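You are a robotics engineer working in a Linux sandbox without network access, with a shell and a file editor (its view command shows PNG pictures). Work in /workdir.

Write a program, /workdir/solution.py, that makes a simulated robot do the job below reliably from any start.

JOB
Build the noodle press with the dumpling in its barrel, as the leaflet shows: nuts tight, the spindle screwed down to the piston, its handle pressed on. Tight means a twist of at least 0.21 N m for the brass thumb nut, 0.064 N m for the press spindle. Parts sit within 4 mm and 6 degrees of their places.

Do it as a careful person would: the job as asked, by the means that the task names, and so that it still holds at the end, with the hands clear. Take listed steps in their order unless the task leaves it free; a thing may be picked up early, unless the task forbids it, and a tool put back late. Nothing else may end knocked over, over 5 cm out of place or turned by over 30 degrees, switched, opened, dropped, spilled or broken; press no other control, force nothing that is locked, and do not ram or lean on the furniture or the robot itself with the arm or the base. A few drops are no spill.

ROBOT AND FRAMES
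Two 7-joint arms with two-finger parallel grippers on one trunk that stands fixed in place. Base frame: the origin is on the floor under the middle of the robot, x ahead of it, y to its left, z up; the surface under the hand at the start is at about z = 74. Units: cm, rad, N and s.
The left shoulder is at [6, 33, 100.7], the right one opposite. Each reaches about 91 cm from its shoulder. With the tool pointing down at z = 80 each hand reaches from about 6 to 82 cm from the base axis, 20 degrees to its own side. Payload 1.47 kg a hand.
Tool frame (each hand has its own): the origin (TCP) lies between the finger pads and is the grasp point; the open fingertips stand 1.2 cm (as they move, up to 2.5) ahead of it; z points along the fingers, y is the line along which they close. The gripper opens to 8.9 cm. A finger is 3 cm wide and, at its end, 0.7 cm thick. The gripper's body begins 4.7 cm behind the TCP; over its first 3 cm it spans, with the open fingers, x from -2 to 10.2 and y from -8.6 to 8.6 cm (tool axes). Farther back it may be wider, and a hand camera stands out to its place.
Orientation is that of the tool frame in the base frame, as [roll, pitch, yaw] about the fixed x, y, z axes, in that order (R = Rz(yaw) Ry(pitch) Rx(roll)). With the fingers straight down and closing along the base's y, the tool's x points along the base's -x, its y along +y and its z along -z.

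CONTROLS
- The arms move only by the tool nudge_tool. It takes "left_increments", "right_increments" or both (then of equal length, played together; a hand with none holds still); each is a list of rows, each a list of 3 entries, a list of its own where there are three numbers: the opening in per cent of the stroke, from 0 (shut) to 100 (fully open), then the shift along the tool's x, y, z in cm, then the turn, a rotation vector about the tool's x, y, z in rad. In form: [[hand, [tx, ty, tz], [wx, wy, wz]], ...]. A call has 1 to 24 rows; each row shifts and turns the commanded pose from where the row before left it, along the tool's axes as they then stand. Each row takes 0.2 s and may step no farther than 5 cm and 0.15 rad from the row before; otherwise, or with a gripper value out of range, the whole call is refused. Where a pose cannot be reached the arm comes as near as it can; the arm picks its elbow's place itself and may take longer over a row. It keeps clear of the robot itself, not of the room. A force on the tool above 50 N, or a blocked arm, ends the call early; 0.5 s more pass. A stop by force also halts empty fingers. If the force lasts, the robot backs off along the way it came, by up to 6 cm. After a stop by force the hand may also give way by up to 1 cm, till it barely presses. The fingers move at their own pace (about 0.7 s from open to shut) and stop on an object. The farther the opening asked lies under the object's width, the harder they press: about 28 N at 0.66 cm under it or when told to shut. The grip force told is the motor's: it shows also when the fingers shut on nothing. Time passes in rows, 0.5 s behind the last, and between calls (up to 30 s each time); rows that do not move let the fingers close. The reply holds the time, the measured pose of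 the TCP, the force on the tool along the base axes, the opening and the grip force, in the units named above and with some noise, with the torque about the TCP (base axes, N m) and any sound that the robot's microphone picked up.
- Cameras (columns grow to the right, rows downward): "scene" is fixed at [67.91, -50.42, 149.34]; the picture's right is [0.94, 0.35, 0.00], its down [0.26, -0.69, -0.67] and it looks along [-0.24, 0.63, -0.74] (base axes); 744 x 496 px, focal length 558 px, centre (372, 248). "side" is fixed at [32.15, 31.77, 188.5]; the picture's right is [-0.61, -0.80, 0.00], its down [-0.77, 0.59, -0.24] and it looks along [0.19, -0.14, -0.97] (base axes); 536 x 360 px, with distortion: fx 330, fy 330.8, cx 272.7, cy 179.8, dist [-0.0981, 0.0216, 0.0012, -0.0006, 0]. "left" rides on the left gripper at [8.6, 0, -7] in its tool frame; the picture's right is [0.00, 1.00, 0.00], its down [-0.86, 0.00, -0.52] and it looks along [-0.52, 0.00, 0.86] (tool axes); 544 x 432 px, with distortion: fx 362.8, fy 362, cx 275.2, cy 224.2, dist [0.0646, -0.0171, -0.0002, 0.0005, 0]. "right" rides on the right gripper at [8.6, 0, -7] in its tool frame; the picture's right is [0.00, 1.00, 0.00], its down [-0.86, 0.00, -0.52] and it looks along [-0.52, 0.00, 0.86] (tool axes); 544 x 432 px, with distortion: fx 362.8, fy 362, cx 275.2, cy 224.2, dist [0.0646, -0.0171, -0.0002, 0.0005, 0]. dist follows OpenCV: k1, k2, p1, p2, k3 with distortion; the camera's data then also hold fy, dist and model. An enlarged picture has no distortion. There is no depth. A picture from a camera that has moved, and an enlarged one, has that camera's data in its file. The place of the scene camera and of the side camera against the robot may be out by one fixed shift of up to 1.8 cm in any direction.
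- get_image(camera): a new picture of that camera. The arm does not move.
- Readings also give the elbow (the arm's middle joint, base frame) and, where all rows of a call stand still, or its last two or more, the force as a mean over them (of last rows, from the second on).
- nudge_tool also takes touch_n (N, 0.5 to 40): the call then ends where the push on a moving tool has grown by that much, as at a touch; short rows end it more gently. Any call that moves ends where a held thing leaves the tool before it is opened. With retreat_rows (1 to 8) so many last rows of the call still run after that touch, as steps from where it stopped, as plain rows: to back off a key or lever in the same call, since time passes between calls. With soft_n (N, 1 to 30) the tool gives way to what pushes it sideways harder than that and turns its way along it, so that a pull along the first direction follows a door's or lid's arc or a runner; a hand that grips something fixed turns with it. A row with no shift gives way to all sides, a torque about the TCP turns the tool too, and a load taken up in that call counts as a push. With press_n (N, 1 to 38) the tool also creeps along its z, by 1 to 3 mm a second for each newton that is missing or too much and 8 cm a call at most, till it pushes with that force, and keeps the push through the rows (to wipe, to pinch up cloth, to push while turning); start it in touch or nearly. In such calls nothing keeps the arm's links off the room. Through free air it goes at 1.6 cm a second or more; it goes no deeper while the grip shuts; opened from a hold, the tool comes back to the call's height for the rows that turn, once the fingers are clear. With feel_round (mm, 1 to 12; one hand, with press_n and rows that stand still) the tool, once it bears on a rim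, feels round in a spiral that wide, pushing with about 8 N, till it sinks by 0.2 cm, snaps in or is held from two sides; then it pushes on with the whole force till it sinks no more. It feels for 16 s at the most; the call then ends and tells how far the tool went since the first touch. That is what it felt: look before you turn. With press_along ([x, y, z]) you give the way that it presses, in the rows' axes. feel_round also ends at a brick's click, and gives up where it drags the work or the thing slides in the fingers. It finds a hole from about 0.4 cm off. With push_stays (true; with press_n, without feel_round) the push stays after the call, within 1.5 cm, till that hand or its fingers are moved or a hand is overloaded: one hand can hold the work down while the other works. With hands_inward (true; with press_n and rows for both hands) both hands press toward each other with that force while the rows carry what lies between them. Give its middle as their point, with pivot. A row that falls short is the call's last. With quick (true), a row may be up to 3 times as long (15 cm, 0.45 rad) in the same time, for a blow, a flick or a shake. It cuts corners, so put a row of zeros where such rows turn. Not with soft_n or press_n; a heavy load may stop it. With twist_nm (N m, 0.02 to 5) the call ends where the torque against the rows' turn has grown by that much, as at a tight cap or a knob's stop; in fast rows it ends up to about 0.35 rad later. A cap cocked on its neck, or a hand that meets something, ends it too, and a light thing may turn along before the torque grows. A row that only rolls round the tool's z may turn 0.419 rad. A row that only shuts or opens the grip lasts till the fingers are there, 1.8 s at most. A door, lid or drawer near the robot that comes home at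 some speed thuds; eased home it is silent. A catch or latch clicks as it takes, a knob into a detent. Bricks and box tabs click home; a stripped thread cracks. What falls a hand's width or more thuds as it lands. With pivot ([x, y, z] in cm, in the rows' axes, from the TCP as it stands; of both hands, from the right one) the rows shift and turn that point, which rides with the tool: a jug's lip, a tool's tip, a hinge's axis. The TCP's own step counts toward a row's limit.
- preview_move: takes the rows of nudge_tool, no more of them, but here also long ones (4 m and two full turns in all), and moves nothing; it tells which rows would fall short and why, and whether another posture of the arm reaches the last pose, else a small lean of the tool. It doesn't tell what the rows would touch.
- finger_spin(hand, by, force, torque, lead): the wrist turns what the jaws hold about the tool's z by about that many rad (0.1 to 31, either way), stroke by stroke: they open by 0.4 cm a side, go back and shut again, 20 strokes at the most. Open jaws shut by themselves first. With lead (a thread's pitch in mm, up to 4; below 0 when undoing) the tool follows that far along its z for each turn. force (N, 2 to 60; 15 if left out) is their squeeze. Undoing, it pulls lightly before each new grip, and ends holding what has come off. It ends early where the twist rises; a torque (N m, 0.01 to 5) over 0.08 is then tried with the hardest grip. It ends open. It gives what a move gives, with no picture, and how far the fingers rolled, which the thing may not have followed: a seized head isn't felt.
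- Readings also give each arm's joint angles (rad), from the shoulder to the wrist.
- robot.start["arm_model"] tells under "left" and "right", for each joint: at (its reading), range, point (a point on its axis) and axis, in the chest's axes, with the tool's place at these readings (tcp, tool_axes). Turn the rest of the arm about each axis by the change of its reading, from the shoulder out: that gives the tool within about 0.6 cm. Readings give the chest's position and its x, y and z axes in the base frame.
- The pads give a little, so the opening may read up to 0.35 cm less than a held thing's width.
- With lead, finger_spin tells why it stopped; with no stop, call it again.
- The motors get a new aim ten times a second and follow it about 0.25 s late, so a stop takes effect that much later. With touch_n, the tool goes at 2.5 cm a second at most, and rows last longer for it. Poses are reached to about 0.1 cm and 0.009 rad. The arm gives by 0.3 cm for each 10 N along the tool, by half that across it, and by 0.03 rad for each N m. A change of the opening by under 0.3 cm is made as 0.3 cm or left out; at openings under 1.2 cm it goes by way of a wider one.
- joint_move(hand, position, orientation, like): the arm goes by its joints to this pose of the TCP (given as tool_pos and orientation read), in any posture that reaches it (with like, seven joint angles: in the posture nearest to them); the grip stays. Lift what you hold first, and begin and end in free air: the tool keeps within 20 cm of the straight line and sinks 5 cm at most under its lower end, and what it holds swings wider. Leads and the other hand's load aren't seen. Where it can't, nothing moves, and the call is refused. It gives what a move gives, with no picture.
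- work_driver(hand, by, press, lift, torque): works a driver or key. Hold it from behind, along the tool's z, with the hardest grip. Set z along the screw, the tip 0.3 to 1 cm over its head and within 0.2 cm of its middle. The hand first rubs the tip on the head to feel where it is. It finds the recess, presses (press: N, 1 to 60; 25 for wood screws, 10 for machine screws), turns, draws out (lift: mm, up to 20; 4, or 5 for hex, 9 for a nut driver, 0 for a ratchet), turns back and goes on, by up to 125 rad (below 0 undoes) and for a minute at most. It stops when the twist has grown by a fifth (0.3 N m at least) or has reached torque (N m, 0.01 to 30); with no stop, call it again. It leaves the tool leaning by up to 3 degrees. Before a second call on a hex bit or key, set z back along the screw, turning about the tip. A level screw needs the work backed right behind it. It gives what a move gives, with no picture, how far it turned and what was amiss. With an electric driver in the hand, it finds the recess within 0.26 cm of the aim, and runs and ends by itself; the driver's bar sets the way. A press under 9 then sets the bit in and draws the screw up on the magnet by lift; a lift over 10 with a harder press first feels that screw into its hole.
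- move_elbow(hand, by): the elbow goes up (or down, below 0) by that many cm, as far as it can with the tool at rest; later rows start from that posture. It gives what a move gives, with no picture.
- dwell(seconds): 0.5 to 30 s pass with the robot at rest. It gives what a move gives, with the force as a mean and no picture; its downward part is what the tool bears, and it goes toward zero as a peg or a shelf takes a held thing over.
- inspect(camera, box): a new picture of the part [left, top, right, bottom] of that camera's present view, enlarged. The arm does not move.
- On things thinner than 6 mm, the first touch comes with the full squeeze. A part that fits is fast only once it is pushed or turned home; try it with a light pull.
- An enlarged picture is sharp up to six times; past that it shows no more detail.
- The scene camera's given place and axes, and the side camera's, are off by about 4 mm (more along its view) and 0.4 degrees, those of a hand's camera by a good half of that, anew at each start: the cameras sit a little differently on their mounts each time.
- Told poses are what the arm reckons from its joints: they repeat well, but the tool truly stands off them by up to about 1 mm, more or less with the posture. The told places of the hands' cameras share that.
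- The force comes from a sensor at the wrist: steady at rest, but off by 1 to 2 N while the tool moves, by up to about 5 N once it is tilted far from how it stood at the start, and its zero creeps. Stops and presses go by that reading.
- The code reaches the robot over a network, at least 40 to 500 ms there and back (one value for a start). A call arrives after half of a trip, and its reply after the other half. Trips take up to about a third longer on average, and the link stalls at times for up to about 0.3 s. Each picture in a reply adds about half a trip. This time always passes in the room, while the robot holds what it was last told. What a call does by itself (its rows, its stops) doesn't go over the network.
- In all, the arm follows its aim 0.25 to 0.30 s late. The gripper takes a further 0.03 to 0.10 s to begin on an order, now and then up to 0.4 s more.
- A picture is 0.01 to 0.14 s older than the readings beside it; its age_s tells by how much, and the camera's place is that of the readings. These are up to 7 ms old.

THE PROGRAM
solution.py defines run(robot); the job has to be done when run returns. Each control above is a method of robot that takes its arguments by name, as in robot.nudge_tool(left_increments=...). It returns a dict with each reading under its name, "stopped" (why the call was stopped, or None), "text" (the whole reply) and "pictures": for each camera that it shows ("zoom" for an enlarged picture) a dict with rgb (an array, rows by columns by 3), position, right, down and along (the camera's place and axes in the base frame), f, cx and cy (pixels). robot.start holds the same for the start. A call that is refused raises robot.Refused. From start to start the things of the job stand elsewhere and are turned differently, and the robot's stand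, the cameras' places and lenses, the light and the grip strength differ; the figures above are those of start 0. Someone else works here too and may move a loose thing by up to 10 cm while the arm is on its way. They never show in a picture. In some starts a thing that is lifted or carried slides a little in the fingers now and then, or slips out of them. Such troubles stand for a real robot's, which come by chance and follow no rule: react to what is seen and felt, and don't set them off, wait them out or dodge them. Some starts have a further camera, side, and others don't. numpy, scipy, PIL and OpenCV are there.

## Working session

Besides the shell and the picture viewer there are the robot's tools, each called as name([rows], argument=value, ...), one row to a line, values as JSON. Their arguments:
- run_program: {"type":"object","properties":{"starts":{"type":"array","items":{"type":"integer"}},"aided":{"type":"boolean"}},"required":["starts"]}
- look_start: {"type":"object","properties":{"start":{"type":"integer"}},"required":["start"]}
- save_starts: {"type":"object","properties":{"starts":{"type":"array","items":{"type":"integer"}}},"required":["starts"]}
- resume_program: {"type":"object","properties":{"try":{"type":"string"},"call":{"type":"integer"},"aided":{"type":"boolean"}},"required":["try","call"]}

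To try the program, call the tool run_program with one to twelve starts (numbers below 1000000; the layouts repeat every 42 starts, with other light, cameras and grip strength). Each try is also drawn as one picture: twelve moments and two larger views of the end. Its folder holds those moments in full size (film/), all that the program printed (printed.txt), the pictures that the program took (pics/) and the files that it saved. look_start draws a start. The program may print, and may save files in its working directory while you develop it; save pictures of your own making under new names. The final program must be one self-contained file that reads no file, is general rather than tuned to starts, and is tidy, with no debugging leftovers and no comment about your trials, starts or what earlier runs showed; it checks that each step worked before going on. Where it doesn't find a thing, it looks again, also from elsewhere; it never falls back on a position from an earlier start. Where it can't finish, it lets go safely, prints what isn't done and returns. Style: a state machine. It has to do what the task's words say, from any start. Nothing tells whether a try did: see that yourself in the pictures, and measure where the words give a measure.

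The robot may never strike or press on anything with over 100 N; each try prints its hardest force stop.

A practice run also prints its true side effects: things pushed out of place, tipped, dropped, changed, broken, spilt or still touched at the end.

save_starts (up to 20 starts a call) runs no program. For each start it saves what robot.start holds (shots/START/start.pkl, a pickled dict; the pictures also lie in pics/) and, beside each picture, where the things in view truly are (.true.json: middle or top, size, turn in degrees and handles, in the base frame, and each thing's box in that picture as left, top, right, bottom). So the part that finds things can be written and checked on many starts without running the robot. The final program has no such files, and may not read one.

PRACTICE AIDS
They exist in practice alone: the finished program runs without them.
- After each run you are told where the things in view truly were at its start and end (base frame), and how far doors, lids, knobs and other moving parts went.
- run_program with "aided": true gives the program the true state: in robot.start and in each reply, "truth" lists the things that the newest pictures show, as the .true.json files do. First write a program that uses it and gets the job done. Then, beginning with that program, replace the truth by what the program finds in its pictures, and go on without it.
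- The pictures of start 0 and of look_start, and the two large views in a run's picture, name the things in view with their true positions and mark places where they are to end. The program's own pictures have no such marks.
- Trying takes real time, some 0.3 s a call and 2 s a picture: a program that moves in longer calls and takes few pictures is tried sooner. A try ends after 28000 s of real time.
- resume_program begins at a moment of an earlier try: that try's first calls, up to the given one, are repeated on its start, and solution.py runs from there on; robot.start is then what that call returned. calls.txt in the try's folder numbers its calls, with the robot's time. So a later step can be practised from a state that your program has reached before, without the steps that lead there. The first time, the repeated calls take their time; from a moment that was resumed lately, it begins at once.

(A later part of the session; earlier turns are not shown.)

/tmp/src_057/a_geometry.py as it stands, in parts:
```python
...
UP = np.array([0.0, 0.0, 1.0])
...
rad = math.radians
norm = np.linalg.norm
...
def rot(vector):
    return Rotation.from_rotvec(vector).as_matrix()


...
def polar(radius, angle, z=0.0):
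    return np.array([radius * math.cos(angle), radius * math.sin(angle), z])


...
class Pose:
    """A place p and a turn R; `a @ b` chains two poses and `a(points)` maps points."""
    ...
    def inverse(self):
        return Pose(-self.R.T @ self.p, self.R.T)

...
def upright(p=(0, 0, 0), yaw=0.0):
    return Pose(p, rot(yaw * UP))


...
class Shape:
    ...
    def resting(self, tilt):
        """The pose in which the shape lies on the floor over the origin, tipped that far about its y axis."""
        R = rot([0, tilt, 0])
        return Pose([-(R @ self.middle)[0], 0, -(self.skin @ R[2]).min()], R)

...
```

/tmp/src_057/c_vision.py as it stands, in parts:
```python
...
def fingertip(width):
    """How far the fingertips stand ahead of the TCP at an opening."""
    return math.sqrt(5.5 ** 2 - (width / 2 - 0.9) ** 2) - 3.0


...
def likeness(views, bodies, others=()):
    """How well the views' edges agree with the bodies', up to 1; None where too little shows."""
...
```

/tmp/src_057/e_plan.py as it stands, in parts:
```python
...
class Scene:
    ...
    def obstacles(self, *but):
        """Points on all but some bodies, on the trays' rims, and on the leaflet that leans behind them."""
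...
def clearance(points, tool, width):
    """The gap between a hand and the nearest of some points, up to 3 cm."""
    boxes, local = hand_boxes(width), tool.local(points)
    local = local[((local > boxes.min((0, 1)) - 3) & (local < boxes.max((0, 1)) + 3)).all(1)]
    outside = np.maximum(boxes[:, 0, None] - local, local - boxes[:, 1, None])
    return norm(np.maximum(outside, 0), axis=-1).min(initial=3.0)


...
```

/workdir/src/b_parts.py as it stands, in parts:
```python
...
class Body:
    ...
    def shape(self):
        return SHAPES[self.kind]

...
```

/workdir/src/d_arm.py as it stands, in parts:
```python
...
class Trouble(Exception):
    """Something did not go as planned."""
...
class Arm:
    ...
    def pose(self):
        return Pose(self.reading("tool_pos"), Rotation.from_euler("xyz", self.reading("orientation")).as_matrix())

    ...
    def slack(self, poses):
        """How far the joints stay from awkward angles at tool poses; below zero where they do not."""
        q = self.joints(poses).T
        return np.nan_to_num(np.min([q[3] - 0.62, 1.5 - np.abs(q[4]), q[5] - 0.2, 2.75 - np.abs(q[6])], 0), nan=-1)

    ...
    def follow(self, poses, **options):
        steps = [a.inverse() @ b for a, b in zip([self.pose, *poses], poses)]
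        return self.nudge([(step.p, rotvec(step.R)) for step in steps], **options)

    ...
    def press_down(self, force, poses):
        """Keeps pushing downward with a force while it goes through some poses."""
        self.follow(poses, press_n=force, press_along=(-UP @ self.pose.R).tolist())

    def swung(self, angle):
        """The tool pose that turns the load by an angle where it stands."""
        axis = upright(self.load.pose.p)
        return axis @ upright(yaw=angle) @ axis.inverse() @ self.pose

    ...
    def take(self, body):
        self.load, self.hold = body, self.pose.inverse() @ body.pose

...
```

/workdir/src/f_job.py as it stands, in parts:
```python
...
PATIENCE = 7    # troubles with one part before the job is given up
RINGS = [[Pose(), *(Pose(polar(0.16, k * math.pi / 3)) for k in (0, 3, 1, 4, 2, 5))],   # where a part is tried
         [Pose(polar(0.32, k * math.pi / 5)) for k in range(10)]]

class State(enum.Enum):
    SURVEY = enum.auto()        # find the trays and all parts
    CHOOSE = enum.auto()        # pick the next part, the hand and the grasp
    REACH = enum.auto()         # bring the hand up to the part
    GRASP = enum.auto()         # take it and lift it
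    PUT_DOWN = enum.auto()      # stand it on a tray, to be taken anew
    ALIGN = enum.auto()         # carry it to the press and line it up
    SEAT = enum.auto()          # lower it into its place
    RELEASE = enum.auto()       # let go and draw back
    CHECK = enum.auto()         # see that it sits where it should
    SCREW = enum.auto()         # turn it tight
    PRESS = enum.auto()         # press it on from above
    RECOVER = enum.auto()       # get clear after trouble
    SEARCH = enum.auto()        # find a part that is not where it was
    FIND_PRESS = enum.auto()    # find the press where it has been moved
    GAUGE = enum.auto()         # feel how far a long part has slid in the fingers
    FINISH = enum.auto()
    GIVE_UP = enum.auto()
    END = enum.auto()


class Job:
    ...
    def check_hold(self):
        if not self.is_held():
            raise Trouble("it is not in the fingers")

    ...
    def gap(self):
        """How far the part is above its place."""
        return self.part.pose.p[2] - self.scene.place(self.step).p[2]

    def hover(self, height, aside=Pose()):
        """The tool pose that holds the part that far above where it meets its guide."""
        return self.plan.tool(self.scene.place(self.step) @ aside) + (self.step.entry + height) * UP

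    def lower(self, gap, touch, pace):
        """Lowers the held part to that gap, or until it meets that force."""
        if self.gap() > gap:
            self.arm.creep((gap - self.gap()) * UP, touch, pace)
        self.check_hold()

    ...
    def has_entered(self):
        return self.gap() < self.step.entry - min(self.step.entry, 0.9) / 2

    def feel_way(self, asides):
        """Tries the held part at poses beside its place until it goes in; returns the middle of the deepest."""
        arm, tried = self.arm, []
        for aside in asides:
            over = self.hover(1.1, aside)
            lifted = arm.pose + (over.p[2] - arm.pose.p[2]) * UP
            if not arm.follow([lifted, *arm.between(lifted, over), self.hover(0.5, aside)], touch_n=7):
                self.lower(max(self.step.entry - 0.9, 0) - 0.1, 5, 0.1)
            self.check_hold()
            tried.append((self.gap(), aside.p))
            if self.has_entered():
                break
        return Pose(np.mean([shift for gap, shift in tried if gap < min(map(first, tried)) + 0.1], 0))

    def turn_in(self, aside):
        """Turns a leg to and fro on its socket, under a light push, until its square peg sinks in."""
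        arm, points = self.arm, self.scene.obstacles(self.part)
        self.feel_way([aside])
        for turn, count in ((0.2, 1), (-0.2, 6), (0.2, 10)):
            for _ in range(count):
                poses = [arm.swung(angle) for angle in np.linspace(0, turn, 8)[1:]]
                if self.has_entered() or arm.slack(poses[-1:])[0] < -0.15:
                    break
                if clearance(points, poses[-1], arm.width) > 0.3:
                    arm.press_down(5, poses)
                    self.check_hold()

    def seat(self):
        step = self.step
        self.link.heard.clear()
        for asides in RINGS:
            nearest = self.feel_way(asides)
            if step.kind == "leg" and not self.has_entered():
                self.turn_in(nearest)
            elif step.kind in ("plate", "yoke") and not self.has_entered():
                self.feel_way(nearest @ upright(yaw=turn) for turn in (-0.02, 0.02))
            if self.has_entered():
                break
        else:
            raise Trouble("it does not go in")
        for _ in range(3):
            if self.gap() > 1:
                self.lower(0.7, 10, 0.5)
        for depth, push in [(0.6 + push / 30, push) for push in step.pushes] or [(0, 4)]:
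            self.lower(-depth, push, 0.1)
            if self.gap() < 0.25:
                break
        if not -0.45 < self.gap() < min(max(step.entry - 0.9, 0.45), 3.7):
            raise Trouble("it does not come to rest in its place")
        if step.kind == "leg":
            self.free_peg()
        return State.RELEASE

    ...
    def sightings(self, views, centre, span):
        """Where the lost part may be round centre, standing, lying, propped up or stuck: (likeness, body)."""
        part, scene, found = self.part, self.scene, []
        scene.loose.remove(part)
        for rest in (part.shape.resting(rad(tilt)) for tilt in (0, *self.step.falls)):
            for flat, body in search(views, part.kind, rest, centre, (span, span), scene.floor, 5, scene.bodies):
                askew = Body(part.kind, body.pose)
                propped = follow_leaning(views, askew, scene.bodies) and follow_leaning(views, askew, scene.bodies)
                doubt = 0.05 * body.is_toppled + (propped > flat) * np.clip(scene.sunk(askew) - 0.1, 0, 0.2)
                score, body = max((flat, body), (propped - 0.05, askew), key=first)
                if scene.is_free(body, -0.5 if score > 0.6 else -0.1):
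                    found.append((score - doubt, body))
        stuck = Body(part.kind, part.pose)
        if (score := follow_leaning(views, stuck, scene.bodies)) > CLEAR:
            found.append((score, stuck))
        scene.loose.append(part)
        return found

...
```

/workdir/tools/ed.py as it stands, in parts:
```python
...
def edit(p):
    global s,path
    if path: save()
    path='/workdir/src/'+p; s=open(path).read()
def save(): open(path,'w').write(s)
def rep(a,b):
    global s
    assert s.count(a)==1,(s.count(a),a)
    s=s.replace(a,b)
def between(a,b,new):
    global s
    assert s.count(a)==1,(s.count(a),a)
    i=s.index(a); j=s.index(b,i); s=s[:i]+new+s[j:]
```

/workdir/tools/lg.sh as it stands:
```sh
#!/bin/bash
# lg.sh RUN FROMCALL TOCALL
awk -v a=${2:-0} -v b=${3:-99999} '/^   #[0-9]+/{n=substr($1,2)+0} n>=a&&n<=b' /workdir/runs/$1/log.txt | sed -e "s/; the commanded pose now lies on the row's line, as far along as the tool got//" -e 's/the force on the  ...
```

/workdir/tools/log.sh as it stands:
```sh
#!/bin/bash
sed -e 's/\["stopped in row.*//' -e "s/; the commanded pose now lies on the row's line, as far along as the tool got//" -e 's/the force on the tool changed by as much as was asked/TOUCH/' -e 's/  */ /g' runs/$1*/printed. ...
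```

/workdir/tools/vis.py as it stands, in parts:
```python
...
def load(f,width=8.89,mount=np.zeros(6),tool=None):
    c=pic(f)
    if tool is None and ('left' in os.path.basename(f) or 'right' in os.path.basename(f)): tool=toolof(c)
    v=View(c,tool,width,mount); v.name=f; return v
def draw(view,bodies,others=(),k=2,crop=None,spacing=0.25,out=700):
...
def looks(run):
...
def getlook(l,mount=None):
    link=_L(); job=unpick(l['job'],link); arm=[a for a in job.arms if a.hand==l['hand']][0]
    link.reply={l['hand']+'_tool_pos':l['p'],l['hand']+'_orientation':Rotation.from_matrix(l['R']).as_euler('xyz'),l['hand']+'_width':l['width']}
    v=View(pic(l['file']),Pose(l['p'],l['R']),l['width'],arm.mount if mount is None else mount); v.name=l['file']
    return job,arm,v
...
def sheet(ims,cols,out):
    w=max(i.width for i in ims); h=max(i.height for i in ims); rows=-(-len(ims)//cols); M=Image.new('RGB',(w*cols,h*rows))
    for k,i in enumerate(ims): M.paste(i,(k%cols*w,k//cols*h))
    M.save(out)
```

```bash
cd /workdir; bash tools/lg.sh 059_start121 97 172 | cut -c1-150 | grep -v "touch_n: 7" | sed 's/stopped in row//; s/ q\[.* / q/'; echo; bash tools/lg.sh 059_start136 138 176 | cut -c1-150 | grep -v "touch_n: 7"| sed 's/stopped in row//'
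```

```text
 TRUE press leg [51.0, 33.6, 92.7] -60.0 1 [82.7, 102.6]
 track leg d[-0.14 -0.11 -0.03] r[-0.23 -0.07 -0.01] -> [50.94 33.47 82.61] yaw 29.8 like 0.66
 track foot+ d[0. -0.02 -0.] r[0. 0. 0.2] -> [56.16 29.96 74.] yaw 0.2 like 0.64
 TRUE press leg [52.6, 36.3, 88.2] -60.0 0 [78.3, 98.2]
 track leg d[0.06 0.01 -0.02] r[-0.1 -0.4 -0.] -> [52.52 36.25 78.21] yaw 30.3 like 0.63
 track foot+ d[0. -0.01 -0.] r[0. 0. -0.1] -> [56.16 29.95 74.] yaw 0.1 like 0.67
EXP 0 yaw 0.12 off [-0.1 -0.17 0.] call 99
 #101 [236.4] L nudge 16 {touch_n: 5} p[52.57 36.57 93.7] f[0.2 -0.4 -0.2] t[-0.03 -0.06 0.01] w0.8 g27.8 qTOUCH
 #103 [240.8] L nudge 15 {touch_n: 5} p[52.52 36.61 93.68] f[0.1 -0.4 -0.2] t[0.01 -0.03 0.01] w0.8 g28.1 qTOUCH
 #105 [245.8] L nudge 16 {touch_n: 5} p[52.58 36.4 93.46] f[-0.5 -0.4 0.2] t[-0.03 0.07 0.02] w0.8 g27.9 qTOUCH
 #107 [250.3] L nudge 15 {touch_n: 5} p[52.47 36.57 93.7] f[0.3 -0.2 -0.1] t[0. -0.08 0.01] w0.8 g28.0 qTOUCH
 #109 [254.8] L nudge 15 {touch_n: 5} p[52.74 36.57 93.69] f[0.1 -0.5 0.2] t[-0.02 -0.07 0.01] w0.8 g28.1 qTOUCH
 #111 [259.3] L nudge 15 {touch_n: 5} p[52.41 36.45 93.7] f[0.2 -0.6 -0.6] t[-0.06 -0.06 0.01] w0.8 g27.8 qTOUCH
 #113 [263.7] L nudge 15 {touch_n: 5} p[52.64 36.67 93.7] f[0.1 -0.3 0.1] t[-0.01 -0.01 0.01] w0.8 g28.0 qTOUCH
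 #115 [268.1] L nudge 15 {touch_n: 5} p[52.64 36.42 93.67] f[0.2 -0.2 0.] t[-0.01 -0.05 0.] w0.8 g27.9 qTOUCH
 #116 [270.3] L nudge 7 {press_n: 5} p[52.56 36.41 93.7] f[0.8 -0.6 3.] t[-0.06 -0.12 0.] w0.8 g27.4 q
 #117 [272.5] L nudge 7 {press_n: 5} p[52.61 36.4 93.7] f[-0.5 -0.3 4.1] t[-0.02 0.08 0.01] w0.8 g27.7 q
 #118 [274.7] L nudge 7 {press_n: 5} p[52.67 36.41 93.68] f[-0.7 0. 4.4] t[0.06 0.03 0.02] w0.8 g27.8 q
 #119 [276.9] L nudge 7 {press_n: 5} p[52.7 36.42 93.68] f[-0.4 -0.5 4.1] t[-0.01 0.11 0.01] w0.8 g28.0 q
 #120 [279.1] L nudge 7 {press_n: 5} p[52.77 36.33 93.67] f[-1.2 -0.6 4.3] t[-0.03 0.18 0.01] w0.8 g27.9 q
 #121 [281.3] L nudge 7 {press_n: 5} p[52.69 36.19 93.67] f[-1.5 -0.7 4.7] t[-0.08 0.27 0.01] w0.8 g28.0 q
 #122 [283.4] L nudge 7 {press_n: 5} p[52.72 36.1 93.65] f[-2.2 -0.4 3.2] t[-0.04 0.29 0.03] w0.8 g28.1 q
 #123 [285.6] L nudge 7 {press_n: 5} p[52.72 36.18 93.67] f[-1.3 -1.3 4.7] t[-0.19 0.16 0.03] w0.8 g27.9 q
 #124 [287.8] L nudge 7 {press_n: 5} p[52.78 36.28 93.66] f[-0.4 -1.2 2.6] t[-0.15 0.04 0.01] w0.8 g28.1 q
 #125 [290.0] L nudge 7 {press_n: 5} p[52.72 36.39 93.65] f[0.1 -0.7 2.7] t[-0.05 -0.03 0.01] w0.8 g27.6 q
 #126 [292.2] L nudge 7 {press_n: 5} p[52.63 36.42 93.69] f[0.2 0. 4.8] t[0.04 -0.08 0.01] w0.8 g28.1 q
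 #127 [294.4] L nudge 7 {press_n: 5} p[52.51 36.46 93.66] f[1.2 0.6 2.3] t[0.11 -0.21 0.01] w0.8 g27.6 q
 #128 [296.6] L nudge 7 {press_n: 5} p[52.4 36.38 93.65] f[1.3 0.2 2.3] t[0.16 -0.18 0.02] w0.8 g27.8 q
 #129 [298.7] L nudge 7 {press_n: 5} p[52.44 36.41 93.66] f[0.5 0.2 4.9] t[0.08 -0.08 0.02] w0.8 g28.2 q
 #130 [301.0] L nudge 7 {press_n: 5} p[52.31 36.36 93.66] f[1.2 0.6 3.6] t[0.11 -0.19 0.01] w0.8 g27.4 q
 #131 [303.2] L nudge 7 {press_n: 5} p[52.32 36.36 93.65] f[1.3 0.9 2.8] t[0.15 -0.15 0.01] w0.8 g27.9 q
 #132 [305.4] L nudge 7 {press_n: 5} p[52.31 36.36 93.65] f[0.3 0.7 3.3] t[0.12 -0.02 0.01] w0.8 g27.7 q
 #134 [310.8] L nudge 14 {touch_n: 5} p[52.42 36.78 93.69] f[0.1 -0.2 -0.1] t[0.02 -0.02 0.02] w0.8 g28.4 qTOUCH
 #136 [315.3] L nudge 15 {touch_n: 5} p[52.3 36.64 93.67] f[0.1 0. -0.2] t[0. 0. 0.02] w0.8 g27.3 qTOUCH
 #138 [320.4] L nudge 16 {touch_n: 5} p[52.22 36.45 93.42] f[0.4 -0.1 0.1] t[-0.02 -0.02 0.02] w0.8 g28.0 qTOUCH
 #140 [325.7] L nudge 16 {touch_n: 5} p[52.42 36.36 93.41] f[0.4 0.2 -0.3] t[0.06 -0.06 0.03] w0.8 g27.9 qTOUCH
 #142 [330.8] L nudge 16 {touch_n: 5} p[52.46 36.26 93.4] f[0.4 0. -0.3] t[0.05 -0.05 0.03] w0.8 g28.2 qTOUCH
 #144 [336.0] L nudge 16 {touch_n: 5} p[52.7 36.27 93.4] f[0.3 -0.1 -0.3] t[0.04 0.02 0.02] w0.8 g28.0 qTOUCH
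 #146 [340.6] L nudge 16 {touch_n: 5} p[52.88 36.34 93.69] f[0.1 0.1 -0.1] t[0.01 0. 0.02] w0.8 g27.8 qTOUCH
 #148 [344.9] L nudge 15 {touch_n: 5} p[52.82 36.64 93.69] f[0.2 -0.4 -0.5] t[-0.02 -0.03 0.02] w0.8 g27.6 qTOUCH
 #150 [349.2] L nudge 15 {touch_n: 5} p[52.74 36.81 93.68] f[0. -0.2 -0.3] t[0. -0.01 0.02] w0.8 g27.2 qTOUCH
 #152 [353.7] L nudge 15 {touch_n: 5} p[52.63 36.89 93.66] f[0.2 -0.4 -0.3] t[-0.01 -0.03 0.02] w0.8 g28.0 qTOUC
 #154 [358.1] L nudge 15 {touch_n: 5} p[52.38 36.38 93.64] f[0.4 -0.4 0.1] t[-0.04 -0.04 0.01] w0.8 g28.2 qTOUCH
 #155 [360.3] L nudge 7 {press_n: 5} p[52.32 36.32 93.66] f[0.7 -0.2 3.1] t[0.05 -0.1 0.02] w0.8 g28.4 q
 #156 [362.5] L nudge 7 {press_n: 5} p[52.39 36.38 93.64] f[-0.1 -0.8 3.2] t[-0.05 0.02 0.02] w0.8 g27.8 q
 #157 [364.7] L nudge 7 {press_n: 5} p[52.42 36.35 93.64] f[-0.2 -0.7 3.1] t[-0.07 0.02 0.01] w0.8 g27.6 q
 #158 [366.9] L nudge 7 {press_n: 5} p[52.52 36.33 93.63] f[-0.6 -0.2 3.4] t[-0.01 0.08 0.01] w0.8 g27.9 q
 #159 [369.1] L nudge 7 {press_n: 5} p[52.59 36.22 93.64] f[-1.2 -0.5 3.9] t[-0.02 0.3 0.02] w0.8 g28.2 q
 #160 [371.3] L nudge 7 {press_n: 5} p[52.67 36.21 93.63] f[-1.1 -0.8 2.6] t[-0.12 0.19 0.02] w0.8 g28.3 q
 #161 [373.5] L nudge 7 {press_n: 5} p[52.79 36.27 93.66] f[-1.1 0.5 3.1] t[0.04 0.2 0.02] w0.8 g27.6 q
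 #162 [375.7] L nudge 7 {press_n: 5} p[52.73 36.28 93.63] f[-0.9 -0.5 4.3] t[-0.05 0.11 0.02] w0.8 g27.6 q
 #163 [377.9] L nudge 7 {press_n: 5} p[52.7 36.29 93.63] f[0.3 -0.6 3.4] t[0. -0.07 0.01] w0.8 g27.8 q
 #164 [380.1] L nudge 7 {press_n: 5} p[52.63 36.36 93.64] f[1.1 -0.4 3.4] t[-0.06 -0.24 0.01] w0.8 g27.9 q
 #165 [382.2] L nudge 7 {press_n: 5} p[52.54 36.44 93.66] f[0.6 0.7 3.6] t[0.06 -0.08 0.01] w0.8 g27.8 q
 #166 [384.4] L nudge 7 {press_n: 5} p[52.45 36.4 93.64] f[1.3 -0.2 3.4] t[0. -0.24 0.01] w0.8 g27.6 q
 #167 [386.6] L nudge 7 {press_n: 5} p[52.29 36.27 93.02] f[0.1 0. -1.8] t[0.07 -0.01 -0.03] w0.8 g28.0 q
 #168 [390.1] L nudge 17 {touch_n: 4} p[52.33 36.32 91.97] f[0.1 -0.2 -0.2] t[0. -0.01 0.02] w0.8 g27.7 qTOUCH
 #169 [392.1] L nudge 6 p[52.29 36.32 91.97] f[0. -0.6 3.7] t[-0.08 0.03 0.03] w0.8 g27.5 q
 #171 [394.1] L nudge 4 p[52.25 36.36 94.64] f[0.1 -0.1 -2.1] t[-0.01 -0.01 0.02] w0.8 g27.9 q
EXP 1 yaw 0.30 off [0.1 0.02 0.] call 172

 #140 [280.6] L nudge 15 {touch_n: 5} p[47.06 31.58 93.24] f[-0.1 0.1 0.4] t[0.07 -0.05 0.] w0.79 g28.5 q[0.02 2.31 0.02]  10 : TOUCH
 #142 [284.5] L nudge 15 {touch_n: 5} p[46.89 31.66 93.35] f[0.4 0. -0.3] t[0.03 -0.07 0.] w0.79 g27.9 q[0.02 2.32 0.02]  9 : TOUCH
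 #144 [288.4] L nudge 16 {touch_n: 5} p[47.07 31.38 93.34] f[0.3 0.1 -0.3] t[0.01 -0.07 0.] w0.79 g28.5 q[0.02 2.31 0.02]  9 : TOUCH
 #146 [292.3] L nudge 16 {touch_n: 5} p[46.83 31.61 93.36] f[0.2 -0.2 -0.3] t[0.03 -0.11 0.] w0.79 g28.0 q[0.02 2.32 0.02]  9 : TOUCH
 #148 [296.4] L nudge 16 {touch_n: 5} p[47.14 31.54 93.33] f[0.1 0. 0.] t[0.02 -0.08 0.01] w0.79 g27.9 q[0.02 2.31 0.02]  10 : TOUCH
 #150 [300.3] L nudge 15 {touch_n: 5} p[46.88 31.38 93.35] f[0.2 0. -0.1] t[0.06 -0.1 0.] w0.79 g28.1 q[0.02 2.32 0.03]  10 : TOUCH
 #152 [304.4] L nudge 15 {touch_n: 5} p[47.08 31.7 93.32] f[0.1 0. -0.1] t[0. -0.09 0.] w0.79 g28.2 q[0.02 2.31 0.02]  10 : TOUCH
 #154 [308.5] L nudge 15 {touch_n: 5} p[47.03 31.62 93.34] f[0. 0.1 -0.1] t[0. -0.12 0.] w0.79 g27.4 q[0.02 2.31 0.02]  10 : TOUCH
 #155 [310.5] L nudge 7 {press_n: 5} p[46.99 31.53 93.32] f[-0.7 1.1 3.4] t[0.12 0.04 -0.01] w0.79 g27.8 q[0.04 2.32 0.22] 
 #156 [312.5] L nudge 7 {press_n: 5} p[47.07 31.61 93.3] f[-0.6 0.6 4.8] t[0. -0.01 0.] w0.79 g28.0 q[0.02 2.32 0.02] 
 #157 [314.5] L nudge 7 {press_n: 5} p[46.98 31.6 93.34] f[0.4 -1.1 3.2] t[-0.16 -0.09 0.] w0.76 g27.1 q[0. 2.32 -0.18] 
 #158 [316.5] L nudge 7 {press_n: 5} p[47.06 31.65 93.31] f[0. -1.5 3.3] t[-0.19 -0.04 0.] w0.76 g27.5 q[-0.01 2.31 -0.38] 
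 #159 [318.5] L nudge 7 {press_n: 5} p[47.07 31.69 93.32] f[-0.1 -1. 3.1] t[-0.23 -0.01 0.] w0.76 g28.2 q[-0.03 2.31 -0.58] 
 #160 [320.5] L nudge 7 {press_n: 5} p[47.03 31.76 93.34] f[-0.7 -1.4 3.6] t[-0.24 0.06 0.01] w0.76 g27.5 q[-0.04 2.31 -0.78] 
 #161 [322.5] L nudge 7 {press_n: 5} p[47.1 31.81 93.32] f[-1. -1.3 3.5] t[-0.2 0.13 0.] w0.76 g27.9 q[-0.06 2.3 -0.98] 
 #162 [324.5] L nudge 7 {press_n: 5} p[47.05 31.81 93.33] f[0. 0.3 2.3] t[0.04 -0.06 0.] w0.76 g28.2 q[-0.04 2.31 -0.78] 
 #163 [326.5] L nudge 7 {press_n: 5} p[47.06 31.79 93.32] f[-0.4 0. 4.4] t[-0.01 0.02 0.] w0.76 g28.3 q[-0.03 2.31 -0.58] 
 #164 [328.6] L nudge 7 {press_n: 5} p[47.04 31.74 93.34] f[0.5 0.6 4.5] t[0.12 -0.03 0.] w0.76 g27.9 q[-0.01 2.31 -0.38] 
 #165 [330.6] L nudge 7 {press_n: 5} p[47. 31.67 93.33] f[0.7 0.9 4.2] t[0.12 -0.15 0.] w0.76 g27.7 q[0. 2.31 -0.18] 
 #166 [332.6] L nudge 7 {press_n: 5} p[46.99 31.64 93.33] f[0.6 0.9 2.9] t[0.15 -0.1 -0.01] w0.76 g28.0 q[0.02 2.31 0.02] 
 #167 [334.6] L nudge 7 {press_n: 5} p[46.97 31.65 93.32] f[0.7 1. 2.9] t[0.18 -0.11 -0.02] w0.76 g27.8 q[0.03 2.31 0.21] 
 #168 [336.6] L nudge 7 {press_n: 5} p[46.97 31.62 93.32] f[0.4 1.4 2.6] t[0.23 -0.11 -0.01] w0.76 g27.7 q[0.05 2.31 0.43] 
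 #169 [338.6] L nudge 7 {press_n: 5} p[46.92 31.64 93.35] f[0.2 1.3 3.1] t[0.26 -0.05 -0.01] w0.76 g27.8 q[0.06 2.31 0.61] 
 #170 [340.6] L nudge 7 {press_n: 5} p[46.9 31.61 93.35] f[-1.1 1.5 5.2] t[0.2 0.18 -0.01] w0.76 g28.1 q[0.08 2.32 0.82] 
 #171 [342.6] L nudge 7 {press_n: 5} p[46.88 31.65 93.35] f[-0.6 1. 3.4] t[0.2 0.05 -0.01] w0.76 g28.3 q[0.09 2.32 1.01] 
 #173 [347.6] L nudge 14 {touch_n: 5} p[46.95 31.76 93.31] f[0.1 0.1 -0.5] t[0. -0.08 0.] w0.76 g27.8 q[0.01 2.32 0.02]  8 : TOUCH
 #175 [351.6] L nudge 16 {touch_n: 5} p[46.68 31.73 93.32] f[0.3 0.1 -0.6] t[-0.01 -0.05 0.] w0.76 g27.8 q[0.01 2.32 0.02]  10 : TOUCH
```

```bash
cd /workdir; export PYTHONPATH=tools:$PYTHONPATH; python3 - <<'E'
from ed import *
edit('f_job.py')
between('''    def feel_way(self, asides):''','''        for _ in range(3):
            if self.gap() > 1:''','''    def feel_way(self, asides):
        """Tries the held part at poses beside its place until it goes in; tells whether it did."""
        arm, points = self.arm, self.scene.obstacles(self.part)
        for aside in asides:
            over = self.hover(1.1, aside)
            lifted = arm.pose + (over.p[2] - arm.pose.p[2]) * UP
            if abs(aside.yaw) > 0.1 and (clearance(points, over, arm.width) < 0.5 or arm.slack([over])[0] < -0.15):
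                continue
            if not arm.follow([lifted, *arm.between(lifted, over), self.hover(0.5, aside)], touch_n=7):
                self.lower(max(self.step.entry - 0.9, 0) - 0.1, 5, 0.1)
                if self.step.kind == "leg" and not self.has_entered():
                    arm.press_down(2.5, [arm.swung(angle) for angle in WIGGLE])
            self.check_hold()
            if self.has_entered():
                return True
        return False

    def seat(self):
        step, asides = self.step, NEAR + WIDE
        if step.kind in ("plate", "yoke"):
            asides = NEAR + [upright(yaw=-0.02), upright(yaw=0.02)] + WIDE
        elif step.kind == "leg" and (attempt := self.failed.count(self.plan)):  # its square peg may be turned
            asides = [aside @ upright(yaw=turn) for turn in (0, 0.31, -0.31, 0.63, -0.63) for aside in NEAR]
        self.link.heard.clear()
        if not self.feel_way(asides):
            raise Trouble("it does not go in")
''')
rep('''elif step.kind == "leg" and (attempt := self.failed.count(self.plan)):  #''','''elif step.kind == "leg" and self.failed.count(self.plan) % 2:   #''')
between('''RINGS = [[''','''

class State''','''NEAR = [Pose(), *(Pose(polar(0.16, k * math.pi / 3)) for k in (0, 3, 1, 4, 2, 5))]  # where a part is tried first
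WIDE = [Pose(polar(0.32, k * math.pi / 5)) for k in range(10)]                      # and then
WIGGLE = [*np.linspace(0.03, 0.18, 6), *np.linspace(0.15, -0.18, 12), *[-0.14] * 4]  # turns that let a square peg in
''')
rep('''        for rest in (part.shape.resting(rad(tilt)) for tilt in (0, *self.step.falls)):
''','''        for rest in (upright(yaw=part.pose.yaw), *(part.shape.resting(rad(tilt)) for tilt in self.step.falls)):
''')
save()
E
sed -n '/def resting/,/^$/p' src/a_geometry.py
cat > /tmp/b.py <<'E'
from vis import *
L=looks('058_start121'); ims=[]
for n in (96,98,163,165,230,232):
    l=L[n]; job,arm,v=getlook(l); job.arm=arm
    T=[t for t in l['truth'] if t['name'].endswith('leg') and norm(np.array(t['centre'])-arm.load.middle)<3][0]
    ims.append(draw(v,[arm.load],job.scene.press,k=1.2))
    hold=job.plan.take.pose.inverse(); arm.load.pose=arm.pose@hold
    pad=arm.pose@Pose((fingertip(0.8)-1.5)*UP)
    moves=[pad@Pose(R=rot([0,a,0]))@pad.inverse() for a in np.arange(-.2,.21,.015)]
    sc=[]
    p0=arm.load.pose
    for m in moves:
        arm.load.pose=m@p0; sc.append(likeness([v],[arm.load],job.scene.press))
    print(n,T['centre'],T['tilt'],np.round(sc,2), np.arange(-.2,.21,.015)[np.argmax(sc)]*57.3)
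sheet(ims,3,'/tmp/o.png')
E
python3 /tmp/b.py
```

```text
    def resting(self, tilt):
        """The pose in which the shape lies on the floor over the origin, tipped that far about its y axis."""
        R = rot([0, tilt, 0])
        return Pose([-(R @ self.middle)[0], 0, -(self.skin @ R[2]).min()], R)

96 [52.6, 23.6, 95.5] 0 [-0.01  0.02  0.11  0.07  0.09  0.11  0.03 -0.01  0.06  0.15  0.22  0.2   0.23  0.48  0.49  0.25  0.17  0.05  0.01  0.02  0.1   0.1   0.11  0.24  0.25  0.34  0.33  0.19] 0.5730000000000101
98 [52.7, 23.6, 88.0] 0 [-0.01 -0.03  0.06  0.06  0.11  0.13  0.04 -0.    0.03  0.17  0.21  0.25  0.33  0.56  0.55  0.43  0.27  0.19  0.23  0.22  0.2   0.17  0.2   0.22  0.18  0.08  0.06  0.08] -0.2864999999999907
163 [52.4, 23.5, 92.7] 4 [ 0.05  0.16  0.19  0.09  0.04  0.06  0.1   0.18  0.34  0.44  0.26  0.16  0.16  0.19  0.08 -0.01  0.04  0.17  0.27  0.16  0.15  0.28  0.29  0.28  0.21  0.14 -0.01 -0.1 ] -3.7244999999999937
165 [52.4, 23.6, 88.1] 4 [ 0.08  0.14  0.17  0.11  0.05  0.09  0.14  0.2   0.39  0.47  0.34  0.18  0.11  0.31  0.37  0.26  0.07  0.13  0.29  0.26  0.17  0.19  0.22  0.16  0.02 -0.    0.02  0.02] -3.7244999999999937
230 [52.2, 23.5, 95.7] 5 [0.09 0.19 0.18 0.13 0.16 0.15 0.16 0.28 0.44 0.38 0.3  0.31 0.25 0.13 0.08 0.07 0.08 0.05 0.06 0.13 0.24 0.26 0.31 0.37 0.34 0.3  0.23 0.09] -4.583999999999994
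232 [52.9, 23.8, 88.0] 5 [0.08 0.14 0.19 0.15 0.1  0.08 0.11 0.25 0.39 0.35 0.28 0.37 0.39 0.2  0.11 0.25 0.27 0.3  0.33 0.23 0.18 0.14 0.11 0.1  0.09 0.12 0.22 0.37] -4.583999999999994
```

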